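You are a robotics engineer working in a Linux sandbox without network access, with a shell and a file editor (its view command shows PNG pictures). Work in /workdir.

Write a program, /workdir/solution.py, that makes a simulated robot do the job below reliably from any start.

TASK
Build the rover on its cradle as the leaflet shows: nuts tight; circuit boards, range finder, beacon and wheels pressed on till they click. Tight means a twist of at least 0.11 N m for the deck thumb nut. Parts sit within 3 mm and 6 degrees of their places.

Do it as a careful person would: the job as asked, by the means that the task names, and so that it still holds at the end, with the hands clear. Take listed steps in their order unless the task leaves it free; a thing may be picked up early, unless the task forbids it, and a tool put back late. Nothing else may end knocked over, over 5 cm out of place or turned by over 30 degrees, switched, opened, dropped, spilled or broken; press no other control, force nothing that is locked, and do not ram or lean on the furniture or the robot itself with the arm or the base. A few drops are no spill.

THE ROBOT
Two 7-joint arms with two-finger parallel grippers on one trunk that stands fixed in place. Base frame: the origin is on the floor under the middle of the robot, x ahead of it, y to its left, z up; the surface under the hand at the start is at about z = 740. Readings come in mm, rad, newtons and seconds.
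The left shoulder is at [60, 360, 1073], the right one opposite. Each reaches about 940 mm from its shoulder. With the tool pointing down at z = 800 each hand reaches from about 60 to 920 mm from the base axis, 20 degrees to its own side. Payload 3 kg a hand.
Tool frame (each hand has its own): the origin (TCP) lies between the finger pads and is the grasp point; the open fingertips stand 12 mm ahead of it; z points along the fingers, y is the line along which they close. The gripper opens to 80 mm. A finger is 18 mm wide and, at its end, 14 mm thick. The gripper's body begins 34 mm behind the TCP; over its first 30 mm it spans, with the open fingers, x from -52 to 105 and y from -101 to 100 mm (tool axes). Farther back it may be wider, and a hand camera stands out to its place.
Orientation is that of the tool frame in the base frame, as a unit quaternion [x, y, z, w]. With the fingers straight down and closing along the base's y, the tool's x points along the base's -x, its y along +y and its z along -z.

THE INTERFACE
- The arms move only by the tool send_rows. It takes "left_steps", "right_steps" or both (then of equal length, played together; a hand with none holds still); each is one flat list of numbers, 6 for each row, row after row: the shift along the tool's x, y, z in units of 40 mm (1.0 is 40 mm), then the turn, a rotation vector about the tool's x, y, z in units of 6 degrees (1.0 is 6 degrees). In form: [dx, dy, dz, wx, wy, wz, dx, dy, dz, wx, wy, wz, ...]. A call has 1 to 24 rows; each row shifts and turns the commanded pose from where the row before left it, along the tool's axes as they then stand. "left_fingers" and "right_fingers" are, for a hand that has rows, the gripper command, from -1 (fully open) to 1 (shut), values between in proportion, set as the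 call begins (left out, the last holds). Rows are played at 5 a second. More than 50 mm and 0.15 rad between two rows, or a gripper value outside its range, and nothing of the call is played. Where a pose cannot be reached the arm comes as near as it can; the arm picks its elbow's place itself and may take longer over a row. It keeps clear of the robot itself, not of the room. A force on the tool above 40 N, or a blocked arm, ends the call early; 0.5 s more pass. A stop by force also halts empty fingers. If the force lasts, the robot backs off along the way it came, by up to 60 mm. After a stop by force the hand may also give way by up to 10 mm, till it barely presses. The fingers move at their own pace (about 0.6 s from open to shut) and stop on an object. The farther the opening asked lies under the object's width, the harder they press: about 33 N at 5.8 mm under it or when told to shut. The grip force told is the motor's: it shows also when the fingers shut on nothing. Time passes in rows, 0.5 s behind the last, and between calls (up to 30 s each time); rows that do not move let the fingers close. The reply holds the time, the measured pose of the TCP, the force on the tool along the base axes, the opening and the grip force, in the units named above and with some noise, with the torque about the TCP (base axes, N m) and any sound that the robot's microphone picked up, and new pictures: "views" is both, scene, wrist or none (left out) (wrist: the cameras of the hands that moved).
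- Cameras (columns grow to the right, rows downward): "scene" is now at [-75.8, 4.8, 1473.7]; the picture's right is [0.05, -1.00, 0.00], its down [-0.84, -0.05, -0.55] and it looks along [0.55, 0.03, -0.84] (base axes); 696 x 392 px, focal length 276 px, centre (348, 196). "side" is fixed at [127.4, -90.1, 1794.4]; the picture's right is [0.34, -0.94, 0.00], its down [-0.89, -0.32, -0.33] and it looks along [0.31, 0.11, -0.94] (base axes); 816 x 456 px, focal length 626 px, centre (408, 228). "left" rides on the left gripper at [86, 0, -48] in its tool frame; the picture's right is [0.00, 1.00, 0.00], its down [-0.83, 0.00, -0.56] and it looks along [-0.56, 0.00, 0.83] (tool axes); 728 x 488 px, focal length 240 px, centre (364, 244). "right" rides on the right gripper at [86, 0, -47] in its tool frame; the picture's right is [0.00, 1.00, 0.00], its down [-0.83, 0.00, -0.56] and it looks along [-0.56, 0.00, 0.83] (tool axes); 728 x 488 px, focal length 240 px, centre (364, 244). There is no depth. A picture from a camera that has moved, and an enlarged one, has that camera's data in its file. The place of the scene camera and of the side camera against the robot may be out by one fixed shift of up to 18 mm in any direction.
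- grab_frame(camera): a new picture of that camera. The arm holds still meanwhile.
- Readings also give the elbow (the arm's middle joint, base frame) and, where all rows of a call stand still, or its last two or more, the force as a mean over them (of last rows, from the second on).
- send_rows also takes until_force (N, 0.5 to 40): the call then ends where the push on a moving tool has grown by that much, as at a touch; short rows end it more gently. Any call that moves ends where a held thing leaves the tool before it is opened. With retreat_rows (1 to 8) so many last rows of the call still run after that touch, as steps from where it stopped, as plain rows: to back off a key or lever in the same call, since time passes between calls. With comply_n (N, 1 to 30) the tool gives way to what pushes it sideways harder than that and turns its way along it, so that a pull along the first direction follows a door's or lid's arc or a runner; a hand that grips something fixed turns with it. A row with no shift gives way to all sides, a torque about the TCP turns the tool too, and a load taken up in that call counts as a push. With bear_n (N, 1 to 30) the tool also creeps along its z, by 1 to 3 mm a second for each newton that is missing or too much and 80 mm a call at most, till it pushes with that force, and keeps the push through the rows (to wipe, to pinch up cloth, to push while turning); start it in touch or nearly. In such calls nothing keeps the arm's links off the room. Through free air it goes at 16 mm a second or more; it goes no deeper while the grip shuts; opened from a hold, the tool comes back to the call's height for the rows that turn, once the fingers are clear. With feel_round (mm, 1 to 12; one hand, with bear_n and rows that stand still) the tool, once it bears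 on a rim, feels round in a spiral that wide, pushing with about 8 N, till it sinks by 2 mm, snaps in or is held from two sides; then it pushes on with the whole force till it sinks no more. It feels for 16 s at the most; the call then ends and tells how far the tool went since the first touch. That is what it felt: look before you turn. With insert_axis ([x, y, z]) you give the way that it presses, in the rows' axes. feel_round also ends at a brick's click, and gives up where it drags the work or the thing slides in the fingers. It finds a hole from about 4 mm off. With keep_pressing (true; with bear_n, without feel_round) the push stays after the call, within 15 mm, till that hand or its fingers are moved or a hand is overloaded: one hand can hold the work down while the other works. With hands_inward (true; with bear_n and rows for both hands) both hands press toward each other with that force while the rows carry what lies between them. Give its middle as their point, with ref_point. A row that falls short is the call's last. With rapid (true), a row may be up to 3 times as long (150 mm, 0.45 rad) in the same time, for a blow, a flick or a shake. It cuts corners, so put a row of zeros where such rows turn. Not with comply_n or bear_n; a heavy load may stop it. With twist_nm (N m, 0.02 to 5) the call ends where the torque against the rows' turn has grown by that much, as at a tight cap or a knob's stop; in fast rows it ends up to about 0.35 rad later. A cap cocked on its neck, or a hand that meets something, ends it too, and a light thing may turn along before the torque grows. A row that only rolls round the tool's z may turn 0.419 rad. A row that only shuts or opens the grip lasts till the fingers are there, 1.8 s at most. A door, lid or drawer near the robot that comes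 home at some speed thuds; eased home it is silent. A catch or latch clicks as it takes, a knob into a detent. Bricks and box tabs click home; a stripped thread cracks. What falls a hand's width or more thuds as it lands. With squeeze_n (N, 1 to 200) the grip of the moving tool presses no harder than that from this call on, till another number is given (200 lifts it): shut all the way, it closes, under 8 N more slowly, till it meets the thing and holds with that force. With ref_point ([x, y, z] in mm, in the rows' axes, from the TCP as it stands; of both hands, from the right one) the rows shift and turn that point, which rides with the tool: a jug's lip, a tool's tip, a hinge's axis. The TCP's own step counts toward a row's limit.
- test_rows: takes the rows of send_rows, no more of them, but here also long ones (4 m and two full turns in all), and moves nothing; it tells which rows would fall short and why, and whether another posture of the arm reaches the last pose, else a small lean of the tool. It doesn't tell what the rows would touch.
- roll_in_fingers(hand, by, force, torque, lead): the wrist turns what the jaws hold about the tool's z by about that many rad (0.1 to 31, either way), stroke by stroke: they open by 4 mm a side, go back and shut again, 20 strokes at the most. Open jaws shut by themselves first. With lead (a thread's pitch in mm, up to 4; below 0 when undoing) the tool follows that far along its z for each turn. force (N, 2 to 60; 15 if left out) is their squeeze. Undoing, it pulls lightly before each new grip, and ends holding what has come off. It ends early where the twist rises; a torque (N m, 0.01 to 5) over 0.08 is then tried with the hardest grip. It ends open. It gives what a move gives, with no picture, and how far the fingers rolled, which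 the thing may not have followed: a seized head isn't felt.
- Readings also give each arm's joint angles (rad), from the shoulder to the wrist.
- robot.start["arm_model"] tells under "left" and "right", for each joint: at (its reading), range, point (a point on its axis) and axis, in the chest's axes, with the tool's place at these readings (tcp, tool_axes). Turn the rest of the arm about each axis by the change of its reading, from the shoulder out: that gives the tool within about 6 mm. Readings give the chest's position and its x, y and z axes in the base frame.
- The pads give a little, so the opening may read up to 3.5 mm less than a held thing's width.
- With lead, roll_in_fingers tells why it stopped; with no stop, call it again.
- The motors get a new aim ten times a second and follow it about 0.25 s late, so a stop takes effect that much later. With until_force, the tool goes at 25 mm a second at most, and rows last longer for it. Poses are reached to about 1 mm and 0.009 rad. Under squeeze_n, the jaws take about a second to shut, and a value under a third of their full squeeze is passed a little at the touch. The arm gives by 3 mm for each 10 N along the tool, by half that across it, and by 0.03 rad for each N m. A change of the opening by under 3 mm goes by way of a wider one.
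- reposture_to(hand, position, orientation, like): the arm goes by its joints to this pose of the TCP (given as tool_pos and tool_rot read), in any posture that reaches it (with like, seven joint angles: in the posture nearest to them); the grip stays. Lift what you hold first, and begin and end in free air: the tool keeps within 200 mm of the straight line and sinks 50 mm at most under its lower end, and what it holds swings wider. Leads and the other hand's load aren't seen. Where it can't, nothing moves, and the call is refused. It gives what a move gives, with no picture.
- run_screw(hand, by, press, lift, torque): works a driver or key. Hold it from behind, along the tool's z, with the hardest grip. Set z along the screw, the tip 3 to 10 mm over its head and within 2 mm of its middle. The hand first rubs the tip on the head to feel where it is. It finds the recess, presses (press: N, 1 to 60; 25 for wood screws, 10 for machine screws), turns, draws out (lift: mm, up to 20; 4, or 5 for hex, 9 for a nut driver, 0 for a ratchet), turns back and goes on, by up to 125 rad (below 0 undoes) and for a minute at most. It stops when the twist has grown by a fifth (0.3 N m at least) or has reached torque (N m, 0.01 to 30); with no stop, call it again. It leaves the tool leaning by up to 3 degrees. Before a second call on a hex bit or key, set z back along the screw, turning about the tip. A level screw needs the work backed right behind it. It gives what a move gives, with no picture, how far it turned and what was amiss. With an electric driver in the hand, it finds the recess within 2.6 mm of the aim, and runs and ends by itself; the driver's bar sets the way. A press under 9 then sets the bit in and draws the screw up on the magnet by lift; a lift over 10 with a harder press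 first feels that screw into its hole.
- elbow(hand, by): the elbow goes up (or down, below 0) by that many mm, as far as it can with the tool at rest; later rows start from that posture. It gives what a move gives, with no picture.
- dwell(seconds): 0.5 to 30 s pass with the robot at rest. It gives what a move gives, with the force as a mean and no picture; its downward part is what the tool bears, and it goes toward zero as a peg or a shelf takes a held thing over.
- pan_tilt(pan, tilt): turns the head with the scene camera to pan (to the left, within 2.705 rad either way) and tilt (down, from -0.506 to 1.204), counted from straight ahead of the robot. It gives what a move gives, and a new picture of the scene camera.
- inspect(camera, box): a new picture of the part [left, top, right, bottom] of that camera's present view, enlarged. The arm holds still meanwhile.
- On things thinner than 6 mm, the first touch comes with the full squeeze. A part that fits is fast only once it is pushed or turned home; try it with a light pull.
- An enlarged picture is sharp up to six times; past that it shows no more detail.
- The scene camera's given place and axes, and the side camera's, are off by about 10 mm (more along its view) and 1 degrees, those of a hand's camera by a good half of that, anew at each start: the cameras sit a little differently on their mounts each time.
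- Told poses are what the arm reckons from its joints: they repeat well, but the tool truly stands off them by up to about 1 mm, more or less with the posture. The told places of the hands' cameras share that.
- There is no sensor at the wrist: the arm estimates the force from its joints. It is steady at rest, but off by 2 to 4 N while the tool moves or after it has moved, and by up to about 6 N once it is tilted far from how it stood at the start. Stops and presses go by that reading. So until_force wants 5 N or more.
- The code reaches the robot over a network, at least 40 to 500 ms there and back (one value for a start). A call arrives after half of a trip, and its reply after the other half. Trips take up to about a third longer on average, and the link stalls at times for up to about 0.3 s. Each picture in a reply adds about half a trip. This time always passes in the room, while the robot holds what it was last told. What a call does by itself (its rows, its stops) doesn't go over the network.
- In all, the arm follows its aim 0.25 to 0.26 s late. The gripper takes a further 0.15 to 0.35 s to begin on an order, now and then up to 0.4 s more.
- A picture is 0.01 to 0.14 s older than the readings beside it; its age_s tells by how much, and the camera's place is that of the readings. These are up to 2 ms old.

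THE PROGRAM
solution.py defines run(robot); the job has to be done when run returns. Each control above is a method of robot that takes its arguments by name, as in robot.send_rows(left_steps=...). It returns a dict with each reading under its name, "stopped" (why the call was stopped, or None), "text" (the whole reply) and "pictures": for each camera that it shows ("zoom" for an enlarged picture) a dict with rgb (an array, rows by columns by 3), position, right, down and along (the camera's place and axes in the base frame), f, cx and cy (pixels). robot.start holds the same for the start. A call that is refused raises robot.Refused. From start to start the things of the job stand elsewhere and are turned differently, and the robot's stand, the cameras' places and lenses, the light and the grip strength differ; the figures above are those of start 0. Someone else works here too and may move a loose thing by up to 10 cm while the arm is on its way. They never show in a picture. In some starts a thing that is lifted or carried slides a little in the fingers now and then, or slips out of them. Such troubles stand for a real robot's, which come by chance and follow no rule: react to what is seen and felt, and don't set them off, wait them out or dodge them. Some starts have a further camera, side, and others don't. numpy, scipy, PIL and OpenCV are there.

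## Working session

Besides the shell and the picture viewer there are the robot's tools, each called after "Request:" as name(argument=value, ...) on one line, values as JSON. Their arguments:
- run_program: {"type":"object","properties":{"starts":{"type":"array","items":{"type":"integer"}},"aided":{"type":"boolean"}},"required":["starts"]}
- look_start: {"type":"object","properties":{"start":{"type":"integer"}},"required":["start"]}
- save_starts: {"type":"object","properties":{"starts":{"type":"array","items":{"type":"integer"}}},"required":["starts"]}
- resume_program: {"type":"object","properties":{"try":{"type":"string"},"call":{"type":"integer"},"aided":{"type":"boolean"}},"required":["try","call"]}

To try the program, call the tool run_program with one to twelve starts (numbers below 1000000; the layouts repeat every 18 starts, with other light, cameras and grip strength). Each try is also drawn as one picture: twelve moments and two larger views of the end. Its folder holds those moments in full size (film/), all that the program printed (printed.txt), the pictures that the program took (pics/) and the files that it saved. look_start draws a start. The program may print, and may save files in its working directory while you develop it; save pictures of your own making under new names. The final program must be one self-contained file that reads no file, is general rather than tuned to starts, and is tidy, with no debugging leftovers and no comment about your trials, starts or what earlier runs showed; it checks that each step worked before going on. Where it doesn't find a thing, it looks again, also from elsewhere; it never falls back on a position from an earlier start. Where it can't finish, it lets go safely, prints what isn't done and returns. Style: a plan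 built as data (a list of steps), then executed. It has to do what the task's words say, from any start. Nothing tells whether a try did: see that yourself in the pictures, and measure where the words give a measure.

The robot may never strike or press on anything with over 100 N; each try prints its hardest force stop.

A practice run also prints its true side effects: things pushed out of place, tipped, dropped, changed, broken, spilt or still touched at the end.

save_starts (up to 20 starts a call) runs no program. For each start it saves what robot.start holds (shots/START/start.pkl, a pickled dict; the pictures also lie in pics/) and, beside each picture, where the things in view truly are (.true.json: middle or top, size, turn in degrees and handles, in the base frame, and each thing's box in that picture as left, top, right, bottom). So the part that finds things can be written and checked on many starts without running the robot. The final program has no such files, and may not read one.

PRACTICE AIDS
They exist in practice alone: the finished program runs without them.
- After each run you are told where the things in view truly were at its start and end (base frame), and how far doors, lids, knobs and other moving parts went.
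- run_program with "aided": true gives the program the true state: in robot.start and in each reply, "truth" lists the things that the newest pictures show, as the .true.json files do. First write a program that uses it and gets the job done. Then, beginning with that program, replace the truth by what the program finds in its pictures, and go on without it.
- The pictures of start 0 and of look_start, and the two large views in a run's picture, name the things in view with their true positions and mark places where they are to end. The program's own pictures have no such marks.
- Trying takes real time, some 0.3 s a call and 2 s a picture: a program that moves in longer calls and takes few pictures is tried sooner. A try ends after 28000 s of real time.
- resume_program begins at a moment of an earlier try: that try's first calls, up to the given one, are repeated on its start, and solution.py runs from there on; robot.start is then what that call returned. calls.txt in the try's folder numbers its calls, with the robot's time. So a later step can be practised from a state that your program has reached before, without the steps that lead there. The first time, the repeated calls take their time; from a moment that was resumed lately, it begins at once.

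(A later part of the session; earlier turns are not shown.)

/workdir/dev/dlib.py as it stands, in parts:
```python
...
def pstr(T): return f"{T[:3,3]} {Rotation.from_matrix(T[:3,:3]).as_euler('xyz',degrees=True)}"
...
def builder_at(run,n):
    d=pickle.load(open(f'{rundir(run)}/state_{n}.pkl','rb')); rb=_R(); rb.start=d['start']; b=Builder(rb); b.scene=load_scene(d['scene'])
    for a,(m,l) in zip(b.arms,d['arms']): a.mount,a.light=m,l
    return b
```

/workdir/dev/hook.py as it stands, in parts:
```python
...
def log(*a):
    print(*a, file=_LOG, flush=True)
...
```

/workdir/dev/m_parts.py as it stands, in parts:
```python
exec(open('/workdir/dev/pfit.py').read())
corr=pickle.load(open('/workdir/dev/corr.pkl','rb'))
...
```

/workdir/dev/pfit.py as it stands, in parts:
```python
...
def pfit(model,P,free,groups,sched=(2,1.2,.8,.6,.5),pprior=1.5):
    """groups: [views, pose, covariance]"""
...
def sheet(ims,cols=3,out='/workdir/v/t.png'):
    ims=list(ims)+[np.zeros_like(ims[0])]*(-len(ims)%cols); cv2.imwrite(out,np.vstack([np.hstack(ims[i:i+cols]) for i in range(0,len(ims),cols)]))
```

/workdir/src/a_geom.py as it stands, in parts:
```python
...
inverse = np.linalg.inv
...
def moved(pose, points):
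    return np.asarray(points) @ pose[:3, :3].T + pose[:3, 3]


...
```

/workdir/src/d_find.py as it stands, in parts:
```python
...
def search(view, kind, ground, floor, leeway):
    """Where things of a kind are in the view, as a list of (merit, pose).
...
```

```bash
cd /workdir; cat > dev/t.py <<'E'
exec(open('/workdir/dev/pfit.py').read())
ims=[]
for run,p,n0 in (('015_start106',(716,50,746),25),('015_start100',(764,187,746),25),('015_start111',(602,352,746),25)):
  k=0;p=np.array(p,float);c=[]
  for n in sorted(int(os.path.basename(f)[:4]) for f in glob.glob(f'/workdir/runs/{run}/my/*.png')):
    d=pickle.load(open(f'/workdir/runs/{run}/my/{n:04d}.pkl','rb'))
    cam=d['tool']@d['mount']; q=moved(inverse(cam),p)
    if q[2]<10: continue
    px=np.array([d['cx'],d['cy']])+d['f']*q[:2]/q[2]
    if (px>30).all() and (px<[698,458]).all(): c.append((d['f']/q[2],n,px))
  for sc,n,px in sorted(c,key=lambda a:-a[0])[:8:2]:
        im=cv2.imread(f'/workdir/runs/{run}/my/{n:04d}.png'); r=int(55*sc); c=px.astype(int)
        im=cv2.copyMakeBorder(im,r,r,r,r,0)[c[1]:c[1]+2*r,c[0]:c[0]+2*r]; im=cv2.resize((255*(im/255.)**.8).astype(np.uint8),(400,400),interpolation=cv2.INTER_CUBIC); cv2.putText(im,f'{run[-3:]} {n}',(4,16),0,.6,(255,255,255)); ims.append(im)
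sheet(ims,4)
b=builder_at('015_start106',157); print(pstr(b.scene.bench),pstr(b.scene.leaflet),pstr(inverse(b.scene.bench)@b.scene.leaflet))
for s in range(100,112):
    b=builder_at(f'015_start{s}',25); print(s,pstr(inverse(b.scene.bench)@b.scene.leaflet))
E
python3 dev/t.py
```

```text
[579.61 -50.4  775.6 ] [ 0.    0.   -0.11] [883.49 -57.73 740.8 ] [-0.09  0.14  1.14] [303.89  -6.74 -34.8 ] [-0.09  0.14  1.25]
100 [308.63 -12.44 -35.89] [-0.    0.08 -1.91]
101 [306.85   4.68 -36.  ] [0.15 0.16 2.64]
102 [308.52   7.12 -35.79] [0.08 0.08 1.19]
103 [303.19  -5.54 -36.06] [-0.    0.15  1.24]
104 [310.47 -28.22 -35.62] [ 0.04  0.09 -3.49]
105 [318.15 -18.91 -36.08] [-0.09  0.06  4.73]
106 [303.8   -6.67 -35.89] [-0.09  0.14  1.16]
107 [324.43  25.83 -36.14] [-0.05 -0.01 -3.9 ]
108 [316.18 -35.77 -35.84] [ 0.13  0.11 -1.44]
109 [314.4   10.63 -35.78] [-0.04  0.09 -1.8 ]
110 [300.4  -39.23 -36.15] [0.08 0.07 2.42]
111 [295.93 -10.53 -36.07] [-0.04  0.1   2.11]
```

View /workdir/v/t.png

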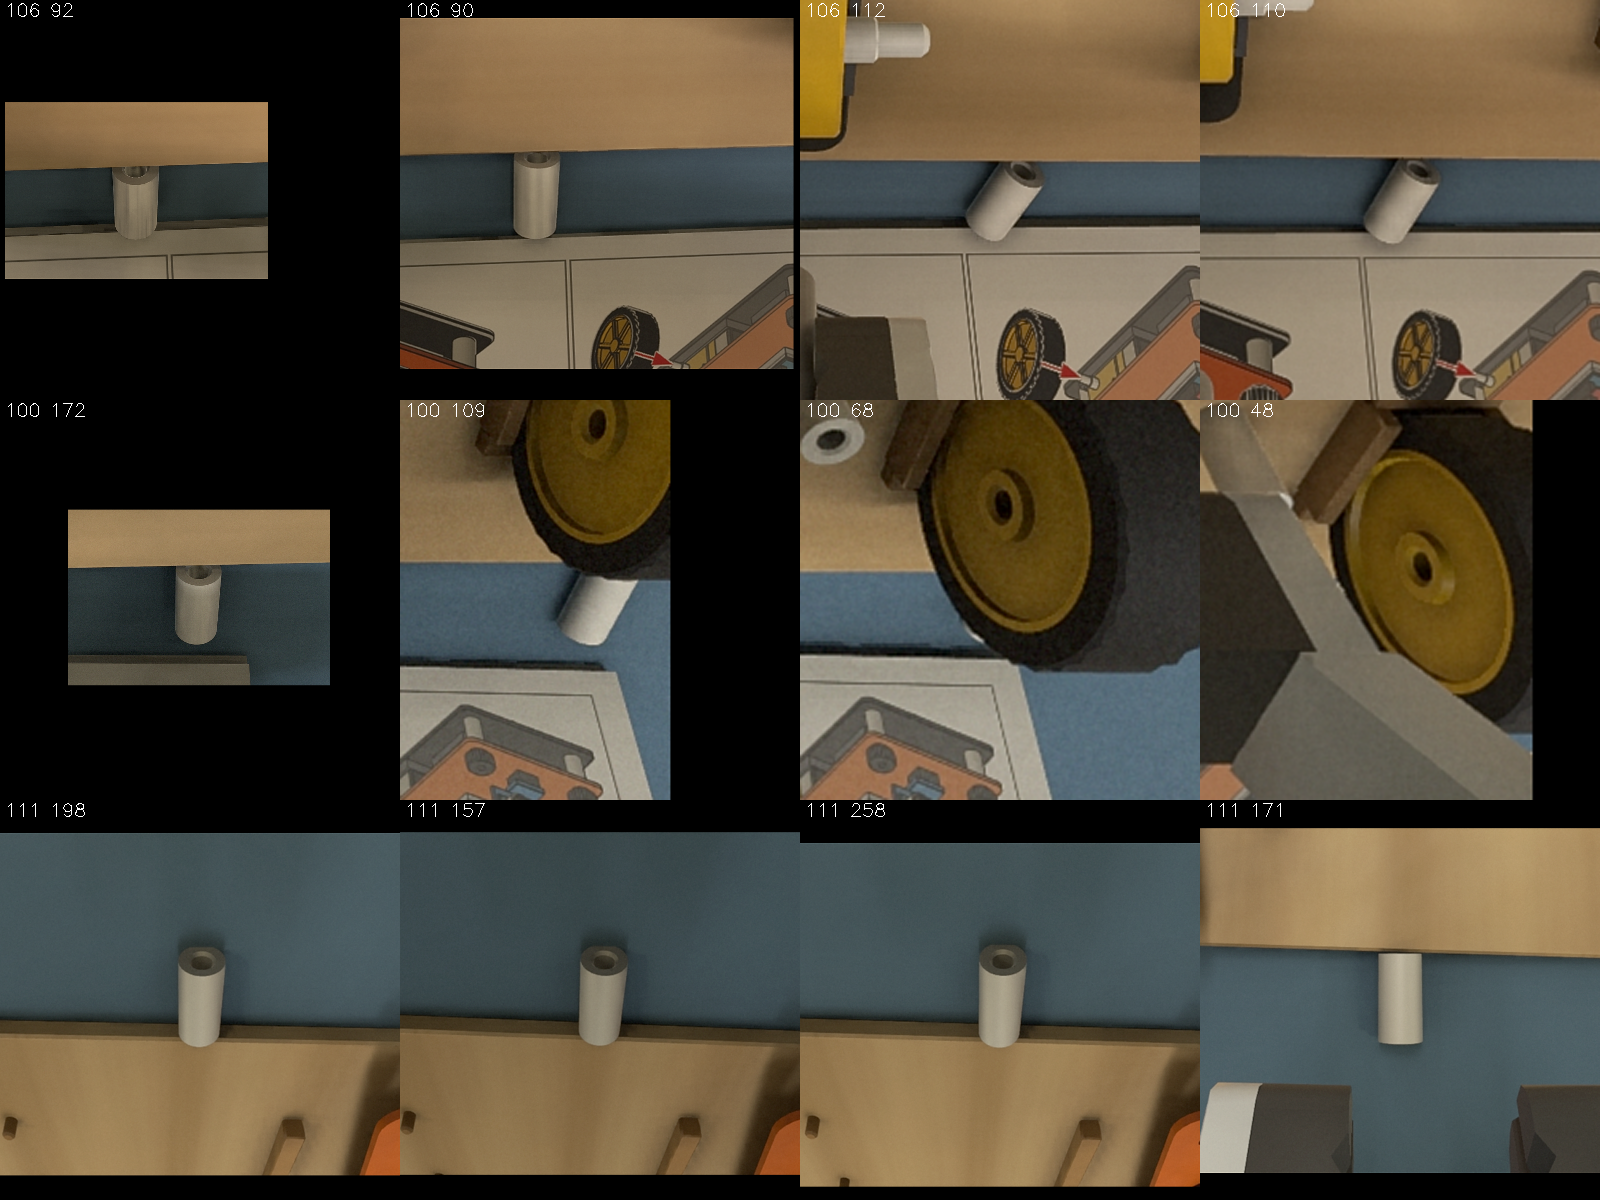

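```bash
cd /workdir; python3 dev/ov.py 015_start103 423 425 432 434 462 464 015_start104:456 015_start104:465 015_start109:383 -c 3 -s 0.8 -g 1.3; python3 - <<'E'
import re,glob,numpy as np
from collections import defaultdict
D=defaultdict(list)
for r in sorted(glob.glob('/workdir/runs/015*')):
    if r[-3:] in('105','110'): continue
    for l in open(r+'/log.txt'):
        if l.startswith('==='): st=l.split(' after')[0].split()[-1]
        if l.startswith('   rover') and 'st' in dir(): D[st].append(float(re.search(r's=([-\d.]+)',l).group(1)))
for k,v in D.items(): print(k,len(v),np.sort(v)[:5],np.median(v))
E
```

```text
battery 34 [0.22 0.23 0.27 0.3  0.55] 0.62
motor 60 [0.57 0.58 0.58 0.59 0.59] 0.645
spacer 120 [0.45 0.46 0.47 0.47 0.47] 0.58
deck 24 [0.4  0.43 0.47 0.47 0.49] 0.54
nut 87 [0.39 0.43 0.44 0.44 0.44] 0.55
93s 1 [0.53] 0.53
89s 1 [0.58] 0.58
controller 18 [0.55 0.56 0.56 0.58 0.58] 0.66
shield 18 [0.43 0.49 0.5  0.5  0.5 ] 0.535
beacon 24 [0.43 0.44 0.45 0.45 0.46] 0.555
finder 15 [0.45 0.45 0.45 0.45 0.46] 0.51
wheel 44 [0.09 0.23 0.32 0.35 0.36] 0.46499999999999997
86s 1 [0.52] 0.52
192s 1 [0.19] 0.19
106s 1 [0.57] 0.57
94s 1 [0.47] 0.47
82s 1 [0.52] 0.52
115s 1 [0.49] 0.49
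179s 1 [0.57] 0.57
```

View /workdir/v/ov.png

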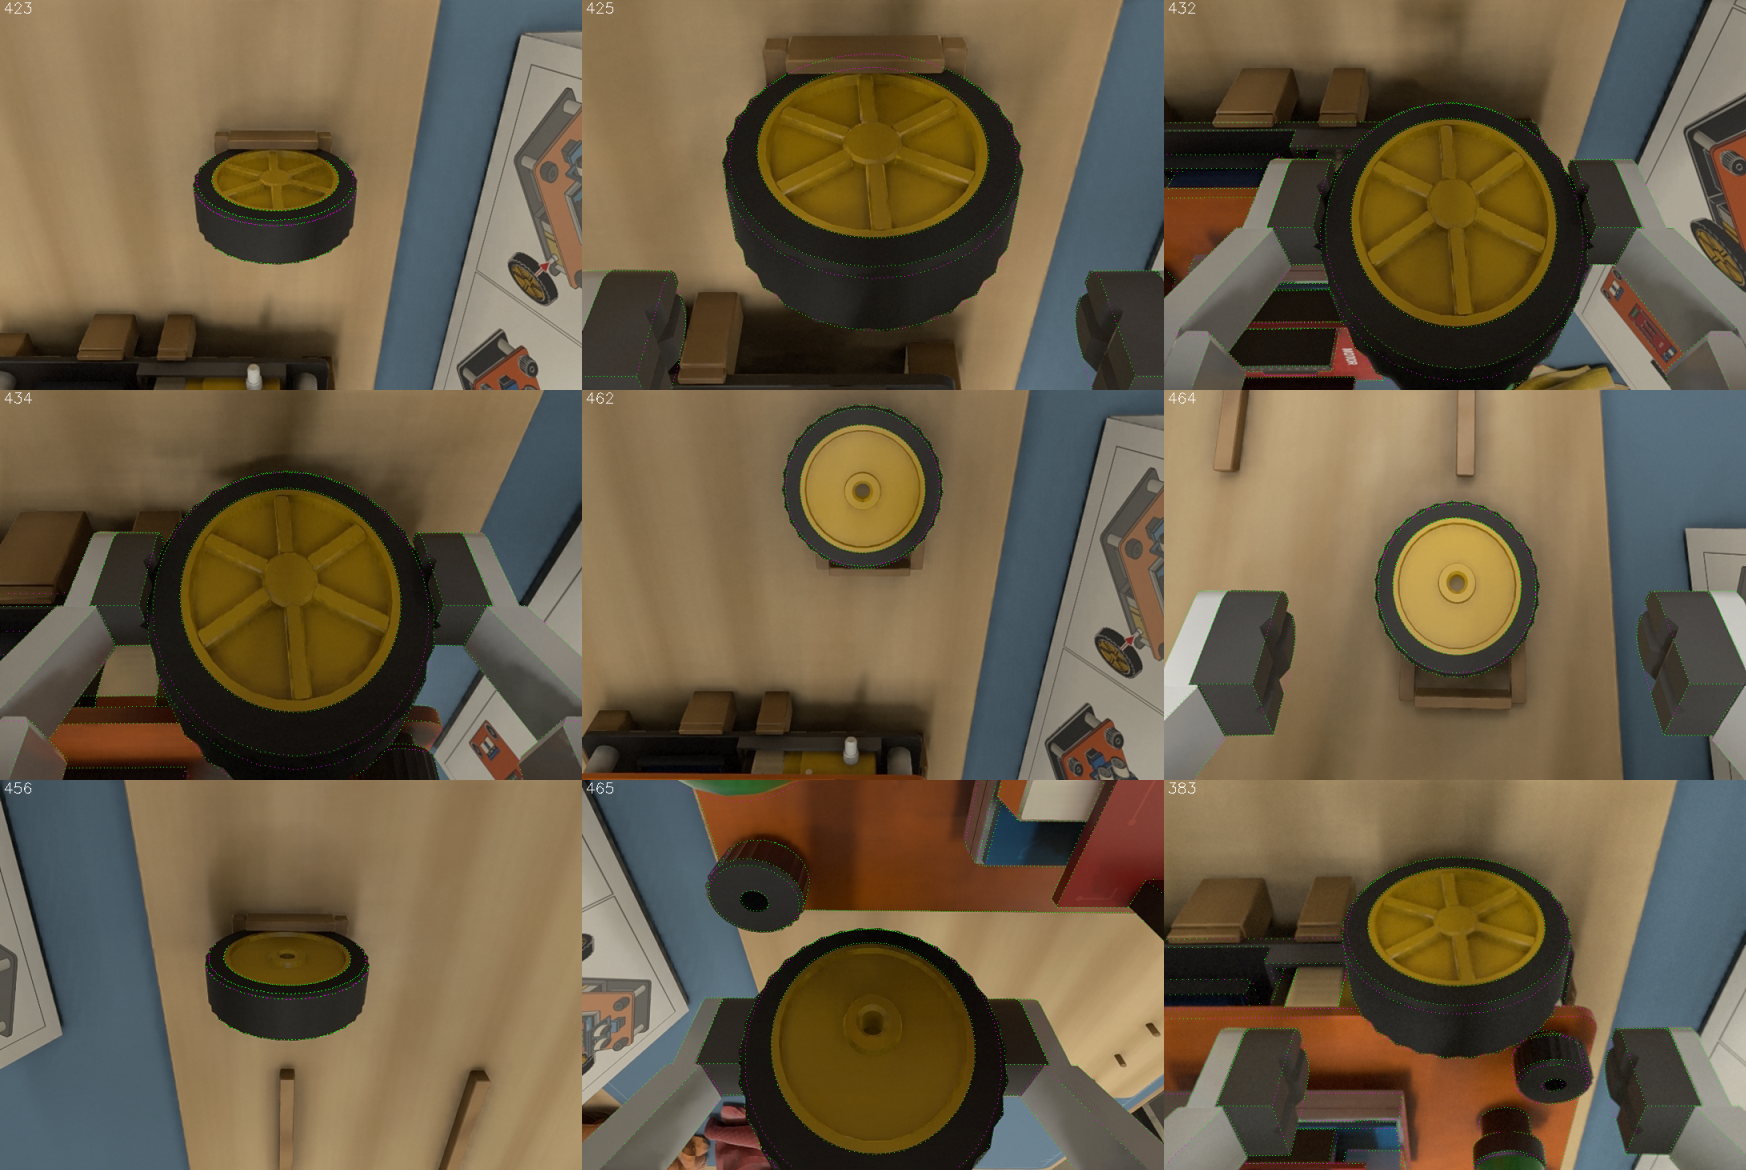

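```bash
cd /workdir && wc -l src/*.py && cat src/g_job.py
```

```text
  189 src/a_geom.py
  252 src/b_view.py
  141 src/c_parts.py
  252 src/d_find.py
  149 src/e_arm.py
  171 src/f_plan.py
  403 src/g_job.py
 1557 total


# ----------------------------------------------------------------------------
# The job
# ----------------------------------------------------------------------------

class Step:
    """One part of the leaflet.

    The part goes to its seat on its base, along the way given in the seat's axes; it first meets the base so many mm
    (depth) before it is home, and is then laid in, pressed on or screwed down.
    """

    def __init__(self, name, kind, base, seat, depth, finish, way=-Z):
        self.name, self.kind, self.base = name, KINDS[kind], base
        self.seat, self.depth, self.finish, self.way = seat, depth, finish, way


CORNERS = dict(zip(("rear left", "rear right", "front left", "front right"), POSTS))
PLAN = [
    Step("battery", "battery", "chassis", shift(-37, 0, 0), 6, "lay"),
    Step("left motor", "motor", "chassis", shift(30.5, 40, 11), 7, "lay"),
    Step("right motor", "motor", "chassis", shift(30.5, -40, 11) @ UPSIDE_DOWN, 7, "lay", way=Z),
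    *[Step(f"{corner} spacer", "spacer", "chassis", shift(*post, 11), 31, "lay") for corner, post in CORNERS.items()],
    Step("deck", "deck", "chassis", shift(z=22), 9, "lay"),
    *[Step(f"{corner} nut", "nut", "deck", shift(*post, 3), 6, "screw") for corner, post in CORNERS.items()],
    Step("controller", "controller", "deck", shift(z=9.5), 5, "press"),
    Step("shield", "shield", "controller", shift(-4, 0, 11.7), 6, "press"),
    Step("beacon", "beacon", "deck", shift(66, 0, 4), 7, "press"),
    Step("range finder", "finder", "deck", shift(-66, 0, 4), 7, "press"),
    *[Step(f"{side} wheel", "wheel", f"{side} motor", shift(20.5, 24.5, 0) @ turn(X, -90), 8, "press") for side in ("left", "right")]]


class Lookout:
    """Moves the arms through free air, and finds out where things are."""

    def __init__(self, robot):
        self.link = Link(robot)
        self.arms = [Arm(self.link, "left", 1), Arm(self.link, "right", -1)]
        self.scene, self.held, self.move = None, None, None

    def look(self, arm, points=None, rim=0.0):
        view = arm.look(points, rim)
        centre = view.at_height(view.size / 2, self.scene.bench[2, 3] + BOARD_TOP)
        width = view.pixel_size(centre) * view.size[0]
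        arm.light = view.sort_colours(self.scene.ground(width / 60, centre, width), arm.light)
        return view

    def travel(self, arm, pose, near=None):
        """Takes the hand to a pose by the shortest route that clears everything; the other hand goes out of the way."""
        for other in self.arms:
            if other is not arm and gap(other.pose, other.home)[0] > 30:
                self.route(other, other.home)
        self.route(arm, pose, near)

    def route(self, arm, pose, near=None):
        relief = Relief(self.scene, [self.held])
        load = moved(inverse(self.move.grip), self.held.kind.skin) if self.held else np.zeros((0, 3))
        (end,), (strain,) = arm.solve(pose, near)
        if not np.isfinite(strain):
            raise Trouble("a place is out of reach")
        here, there = (arm.pose, arm.joints), (pose, end)
        home = (arm.home, arm.solve(arm.home)[0][0])

        def above(stop, by):
            higher = shift(z=by) @ stop[0]
            higher[:2, 3] -= 0.25 * max(by - 60, 0) * unit(higher[:2, 3] - arm.pivots[0, :2])
            (joints,), (strain,) = arm.solve(higher, stop[1])
            return [(higher, joints)] if by and np.isfinite(strain) else []

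        for via, (up, down) in itertools.product(([], [home]), ((0, 0), (50, 0), (0, 50), (50, 50), (130, 0), (0, 130), (130, 130))):
            stops = [here] + above(here, up) + via + above(there, down) + [there]
            room = np.concatenate([relief.clearance(arm, a[1], b[1], load) for a, b in zip(stops, stops[1:])])
            if (room > np.minimum(20, np.where(np.arange(len(room)) < len(room) / 2, room[0], room[-1]) - 1)).all():
                break
        else:
            raise Trouble("no way is clear")
        for stop in stops[1:]:
            self.felt(arm.swing(*stop))

    def felt(self, reply):
        if reply["stopped"]:
            raise Trouble(reply["stopped"])

    def calibrate(self, arm):
        for _ in range(3):
            views = []
            for opening in (12, 80):
                arm.jaws(opening)
                views.append(arm.look(arm.pose[:3, 3], 55))
            mount, support = calibrate(views[::-1])
            if support > 0.35:
                arm.mount = mount
                return
        raise Trouble(f"the {arm.name} camera does not show the fingers")

    def find_bench(self):
        """Finds the chassis and the leaflet from high above."""
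        views, found = [], []
        for arm in self.arms:
            self.felt(arm.swing(arm.home, arm.solve(arm.home)[0][0]))
            self.calibrate(arm)
        level = 776.0
        ground = np.insert(lattice(np.arange(200, 950, 4.0), np.arange(-600, 600, 4.0)), 2, level, axis=2)
        for arm in self.arms:
            views.append(arm.look())
            arm.light = views[-1].sort_colours(ground[::3, ::3] + MAT_TOP * Z, arm.light)
            found += search(views[-1], FRAME, ground, lambda point: level - 4, lambda shape, pose: doubt(15, 8, 0.3, 8))
        merit, pose = max(found, key=lambda option: option[0], default=(0, None))
        if merit < 0.25:
            raise Trouble("the chassis is not in sight")
        self.scene = scene = Scene(settled(FRAME, pose))
        scene.leaflet = fit([(view, LEAFLET) for view in views], scene.leaflet, doubt(20, 0.5, 0.1, 3), 40)[0]
        return views

    def survey(self, offset=(0, 0, 0)):
        """Looks over the whole bench with both hands, and finds the loose parts anew."""
        scene, views, close = self.scene, [], []
        for arm in self.arms:
            station = pointing_down((0, 0, 0), 90 * arm.side, 20)
            station[:3, 3] = moved(scene.bench, np.add((-30, 225, 370), offset) * (1, arm.side, 1)) - (station @ MOUNT)[:3, 3]
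            self.travel(arm, station)
            arm.jaws(80)
            close.append(self.look(arm, scene.bench[:3, 3], 85))
            views += [self.look(arm, moved(scene.bench, (x, y * arm.side, -30)), 160) for y in (110, 370) for x in (-140, 100)]
        if len(scene.rover) == 1:
            scene.refit_rover(close, doubt(15, 10, 0.05, 3), 16)
            scene.bench = settled(FRAME, scene.rover["chassis"].pose)
            scene.leaflet[2, 3] = scene.bench[2, 3] + MAT_TOP
            scene.leaflet = fit([(view, LEAFLET) for view in views], scene.leaflet, doubt(20, 0.5, 0.1, 3), 16)[0]
        before, scene.loose = scene.loose, []
        for kind in KINDS.values():
            found = [Thing(kind, pose) for _, pose in scene.spot(views, kind, scene.ground())]
            found += [old for old in before if old.kind is kind and all(gap(old.pose, new.pose)[0] > 20 for new in found)]
            scene.loose += found[:kind.count - sum(part.kind is kind for part in scene.rover.values())]


class Builder(Lookout):
    """Carries the plan out."""

    def seat(self, step):
        return self.scene.rover[step.base].pose @ step.seat

    def choose(self, step):
        """The loose part to move next, and its move: one for this step if any can be gripped, else one in its way."""
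        scene = self.scene
        for offset in ((0, 0, 0), (-70, 40, -40), (50, -60, -20)):
            if not any(thing.kind is step.kind for thing in scene.loose):
                self.survey(offset)
        wanted = sorted((thing for thing in scene.loose if thing.kind is step.kind),
                        key=lambda thing: np.linalg.norm(thing.centre - self.seat(step)[:3, 3]))
        if not wanted:
            raise Trouble("the part is not to be found")
        others = sorted((np.linalg.norm(thing.centre - wanted[0].centre) - thing.shape.radius, i)
                        for i, thing in enumerate(scene.loose) if thing not in wanted and thing.kind.name != "wheel")
        for thing in wanted + [scene.loose[i] for distance, i in others if distance < 70]:
            move = self.plan(step, thing)
            if move:
                return thing, move
        raise Trouble("no grip is within reach")

    def plan(self, step, thing):
        """A move of the thing to the step's seat or, failing that, to a better place on the board."""
        self.scene.settle(thing)
        kind, relief, seat = thing.kind, Relief(self.scene, [thing]), self.seat(step)
        if kind.name == "wheel":
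            thing.pose = max(thing.pose, thing.pose @ UPSIDE_DOWN, key=lambda pose: pose[:3, 2] @ seat[:3, 2])
        screwed = step.finish == "screw"
        if kind is step.kind and (not screwed or thing.pose[2, 2] > 0.985):
            move = choose_move(self.arms, relief, thing, seat @ kind.spins, [0] if screwed else LEANS)
            if move:
                move.direct = True
                return move
        spots, costs = free_spots(relief, self.scene, thing, self.arms[int(seat[1, 3] < 0)])
        up = seat[2, :3] if kind is step.kind else thing.pose[2, :3]
        for lie, slack in itertools.product(sorted((lies[0] for lies in kind.lies), key=lambda lie: -lie[2, :3] @ up), sorted({0, kind.slack})):
            ways = [kind.resting(turn(Z, yaw) @ turn(Y, slack) @ lie) for yaw in range(0, 360, 45)]
            goals = np.array([shift(*spot) @ way for spot in spots for way in ways])
            move = choose_move(self.arms, relief, thing, goals, LEANS, np.repeat(costs, len(ways)))
            if move:
                return move
        return None

    def hover(self, arm, tool, joints, height=110.0):
        """The highest pose over the tool pose, up to that height, that the arm reaches."""
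        poses = np.array([raised(tool, by) for by in np.linspace(height, 55, 5)])
        return poses[np.isfinite(arm.solve(poses, joints)[1]).argmax()]

    def refind(self, arm, thing):
        """Looks for the thing where it should be, then round about, and gives the view. A thing that is gone is forgotten."""
        scene, shape, was = self.scene, thing.shape, thing.pose
        for within in (12 + shape.radius / 4, 130):
            view = self.look(arm, thing.centre, 0.9 * shape.radius + max(within, 35))
            found = scene.spot([view], thing.kind, scene.ground(1.5, thing.centre, within + shape.radius), [thing])
            found.append(rated(view, shape, best_fit([(view, shape)], was, scene.leeway(shape, was), 4), view.covered()))
            merit, pose = max(found, key=lambda option: option[0])
            if merit > thing.kind.least_merit:
                thing.pose = pose
                return view
        scene.loose.remove(thing)
        raise Lost("the part is not where it was")

    def pick(self, step, thing, move):
        """Takes hold of the thing; the move is chosen anew once the thing is seen from near."""
        scene = self.scene
        for _ in range(4):
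            arm, joints = move.arm, move.start_joints
            self.travel(arm, self.hover(arm, move.start @ move.grip, joints), joints)
            arm.jaws(move.width + PICK_SPARE)
            first = self.refind(arm, thing)
            width, move = move.width, self.plan(step, thing)
            if not move:
                raise Trouble("no grip is within reach")
            aside, askew = gap(arm.pose, raised(move.start @ move.grip, 85))
            if (move.arm, move.width) == (arm, width) and aside < 45 and askew < 20 and np.abs(move.start_joints - joints).max() < 0.6:
                break
        else:
            raise Trouble("the part does not stay put")
        self.felt(arm.glide(raised(move.start @ move.grip, 40)))
        second = self.look(arm, thing.corners, 12)
        scene.refit([first, second], thing, scene.leeway(thing.shape, thing.pose), 3)
        if belied(second, thing.shape, thing.pose):
            raise Trouble("the part has moved")
        thing.pose = thing.kind.aligned(settled(thing.kind, thing.pose), move.start)
        tool = thing.pose @ move.grip
        self.felt(arm.glide(raised(tool, 22)))
        if arm.glide(tool, until_force=8)["stopped"]:
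            if gap(arm.pose, tool)[0] > 3.5:
                raise Trouble("the fingers came down on something")
            arm.glide(raised(arm.pose, 1))
        arm.jaws(0)
        if not move.gripping():
            arm.jaws(move.width + PICK_SPARE)
            raise Trouble("the grip missed")
        move.close_on(thing.pose)
        self.held, self.move = thing, move
        self.felt(arm.glide(raised(arm.pose, 60)))

    def sight(self, step, views):
        """Brings the rover's pose, and above all that of the step's base, in line with the views."""
        scene = self.scene
        if scene.refit_rover(views, doubt(2, 1.5, 0.3, 0.6), 4) > 0.25:
            scene.refit(views, scene.rover[step.base], doubt(0.4, 0.2, 0.2, 0.3), 1.2)

    def check_grip(self, *others):
        """Measures how the part sits in the fingers, in a picture that also shows the other points."""
        move, thing = self.move, self.held
        thing.pose = move.part
        view = self.look(move.arm, np.vstack([thing.corners, *others]), 22)
        expected, spread = view.tool @ inverse(move.taken), doubt((0.7, 0.3), 1.0, (1, 3), 1, view.tool[:3, :3])
        support = self.scene.refit([view], thing, spread, 4, expected)
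        if support < 0.35 or gap(thing.pose, expected)[0] > 2:
            support = self.scene.refit([view], thing, 9 * spread, 8, expected)
        if support < 0.27:
            raise Trouble("the part does not sit right in the fingers")
        move.grip = inverse(thing.pose) @ view.tool
        view.hand = view.hand + [(thing.shape, thing.pose)]
        return view

    def way(self, step):
        return self.seat(step)[:3, :3] @ step.way

    def tool_at(self, step, short):
        """The tool pose that holds the part so many mm short of its seat."""
        return shift(*-short * self.way(step)) @ step.kind.aligned(self.seat(step), self.move.goal) @ self.move.grip

    def short(self, step):
        """How far the held part is from its seat, along its way."""
        return (self.seat(step) - self.move.part)[:3, 3] @ self.way(step)

    def line_up(self, step):
        """Brings the held part to just before its base, by two pictures of both."""
        arm, views = self.move.arm, []
        for short, over in ((5, 35), (7, 0)):
            self.felt(arm.glide(raised(self.tool_at(step, step.depth + short), over)))
            views.append(self.check_grip(moved(self.seat(step), step.kind.shape.corners)))
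            self.sight(step, views)
        self.felt(arm.glide(self.tool_at(step, step.depth + 4)))

    def lay(self, step):
        if self.short(step) > 1.8:
            self.move.arm.bear(self.way(step), 10, 1, feel_round=3)
        return self.short(step) < 2.5

    def press(self, step):
        """Presses till the part clicks; sideways only lightly, as the board would slide."""
        arm, way = self.move.arm, self.way(step)
        if not self.link.clicks and way[2] < -0.5:
            arm.bear(way, 20, 1, feel_round=3)
        if not self.link.clicks and self.short(step) < step.depth - 2:
            arm.glide(shift(*6 * way) @ arm.pose, 1.0, until_force=25)
        return self.link.clicks > 0

    def screw(self, step):
        """Runs the nut down till it has taken the twist twice running."""
        arm, tight = self.move.arm, 0
        arm.bear(self.way(step), 8, 1, feel_round=3)
        for _ in range(6):
            reply = self.link.call("roll_in_fingers", hand=arm.name, by=31, force=20, torque=0.17, lead=0.8)
            tight = tight + 1 if "twist" in (reply["stopped"] or "") else 0
            if tight == 2:
                return True
        return False

    def insert(self, step):
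        move, arm, thing = self.move, self.move.arm, self.held
        self.travel(arm, raised(self.tool_at(step, step.depth + 5), 45), move.goal_joints)
        for _ in range(3):
            self.line_up(step)
            self.link.clicks = 0
            arm.glide(self.tool_at(step, -3), 2.0, until_force=8)
            if getattr(self, step.finish)(step):
                break
            self.felt(arm.glide(shift(*(self.short(step) - step.depth - 6) * self.way(step)) @ arm.pose, 4.0))
        else:
            raise Trouble("the part does not go in")
        thing.pose = step.kind.aligned(self.seat(step), move.part)
        self.release()
        view = self.look(arm, thing.corners, 25)
        self.sight(step, [view])
        thing.pose = step.kind.aligned(self.seat(step), thing.pose)
        seat, spread = thing.pose, doubt(0.6, 0.6, 2, 2)
        spread[:3, :3] += 4 * np.outer(self.way(step), self.way(step))
        support = self.scene.refit([view], thing, spread, 4)
        aside, askew = gap(thing.pose, step.kind.aligned(seat, thing.pose))
        if support < 0.25 or aside > 2.8 or askew > 6:
            raise Trouble("the part is not home")
        self.scene.loose.remove(thing)
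        self.scene.rover[step.name] = thing

    def release(self):
        arm = self.move.arm
        if arm.opening < self.move.width + 3:
            arm.jaws(self.move.width + RELEASE_SPARE)
        self.held = None
        arm.glide(raised(arm.pose, 45))

    def set_down(self, goal, joints):
        move, arm, thing = self.move, self.move.arm, self.held
        self.travel(arm, raised(goal @ move.grip, 55), joints)
        self.felt(arm.glide(raised(goal @ move.grip, 20)))
        with contextlib.suppress(Trouble):
            self.check_grip()
        arm.glide(shift(z=-5) @ goal @ move.grip, 2.0, until_force=6)
        thing.pose = move.part
        self.release()

    def recover(self):
        """Leaves the hands empty and in free air; a part that has slipped out is looked for beneath the hand."""
        scene, move, thing = self.scene, self.move, self.held
        slipped = thing and not move.gripping()
        if slipped:
            self.held, below = None, move.part[:3, 3]
            thing.pose = move.start
            if np.linalg.norm((below - thing.centre)[:2]) > 40:
                thing.pose = shift(*below[:2], scene.floor(below)) @ thing.kind.lies[0][0]
        for arm in self.arms:
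            if arm.pose[2, 3] < scene.bench[2, 3] + 90:
                arm.glide(raised(arm.pose, scene.bench[2, 3] + 100 - arm.pose[2, 3]))
        if slipped:
            self.refind(move.arm, thing)
        elif thing:
            self.set_down(move.start, move.start_joints)

    def fit_part(self, step):
        """Brings a part home, by way of the board where it first needs another grip, and tries again after a trouble."""
        troubles, trouble = 0, None
        for _ in range(12):
            try:
                if trouble:
                    self.recover()
                    if isinstance(trouble, Lost) or troubles % 3 == 0:
                        self.survey()
                    trouble = None
                self.pick(step, *self.choose(step))
                if self.move.direct:
                    return self.insert(step)
                self.set_down(self.move.goal, self.move.goal_joints)
            except Trouble as new:
                troubles, trouble = troubles + 1, new
        raise trouble or Trouble("the part could not be brought to its place")

    def withdraw(self):
        """Puts down whatever is held, and takes both hands clear of the work."""
        for _ in range(3):
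            with contextlib.suppress(Trouble):
                if self.scene:
                    self.recover()
                    self.travel(self.arms[0], self.arms[0].home)
                return


def run(robot):
    builder, to_do = Builder(robot), list(PLAN)
    try:
        builder.find_bench()
        builder.survey()
        while to_do:
            builder.fit_part(to_do[0])
            to_do.pop(0)
    except Trouble as trouble:
        print(f"Not done ({trouble}):", ", ".join(step.name for step in to_do))
    builder.withdraw()
```

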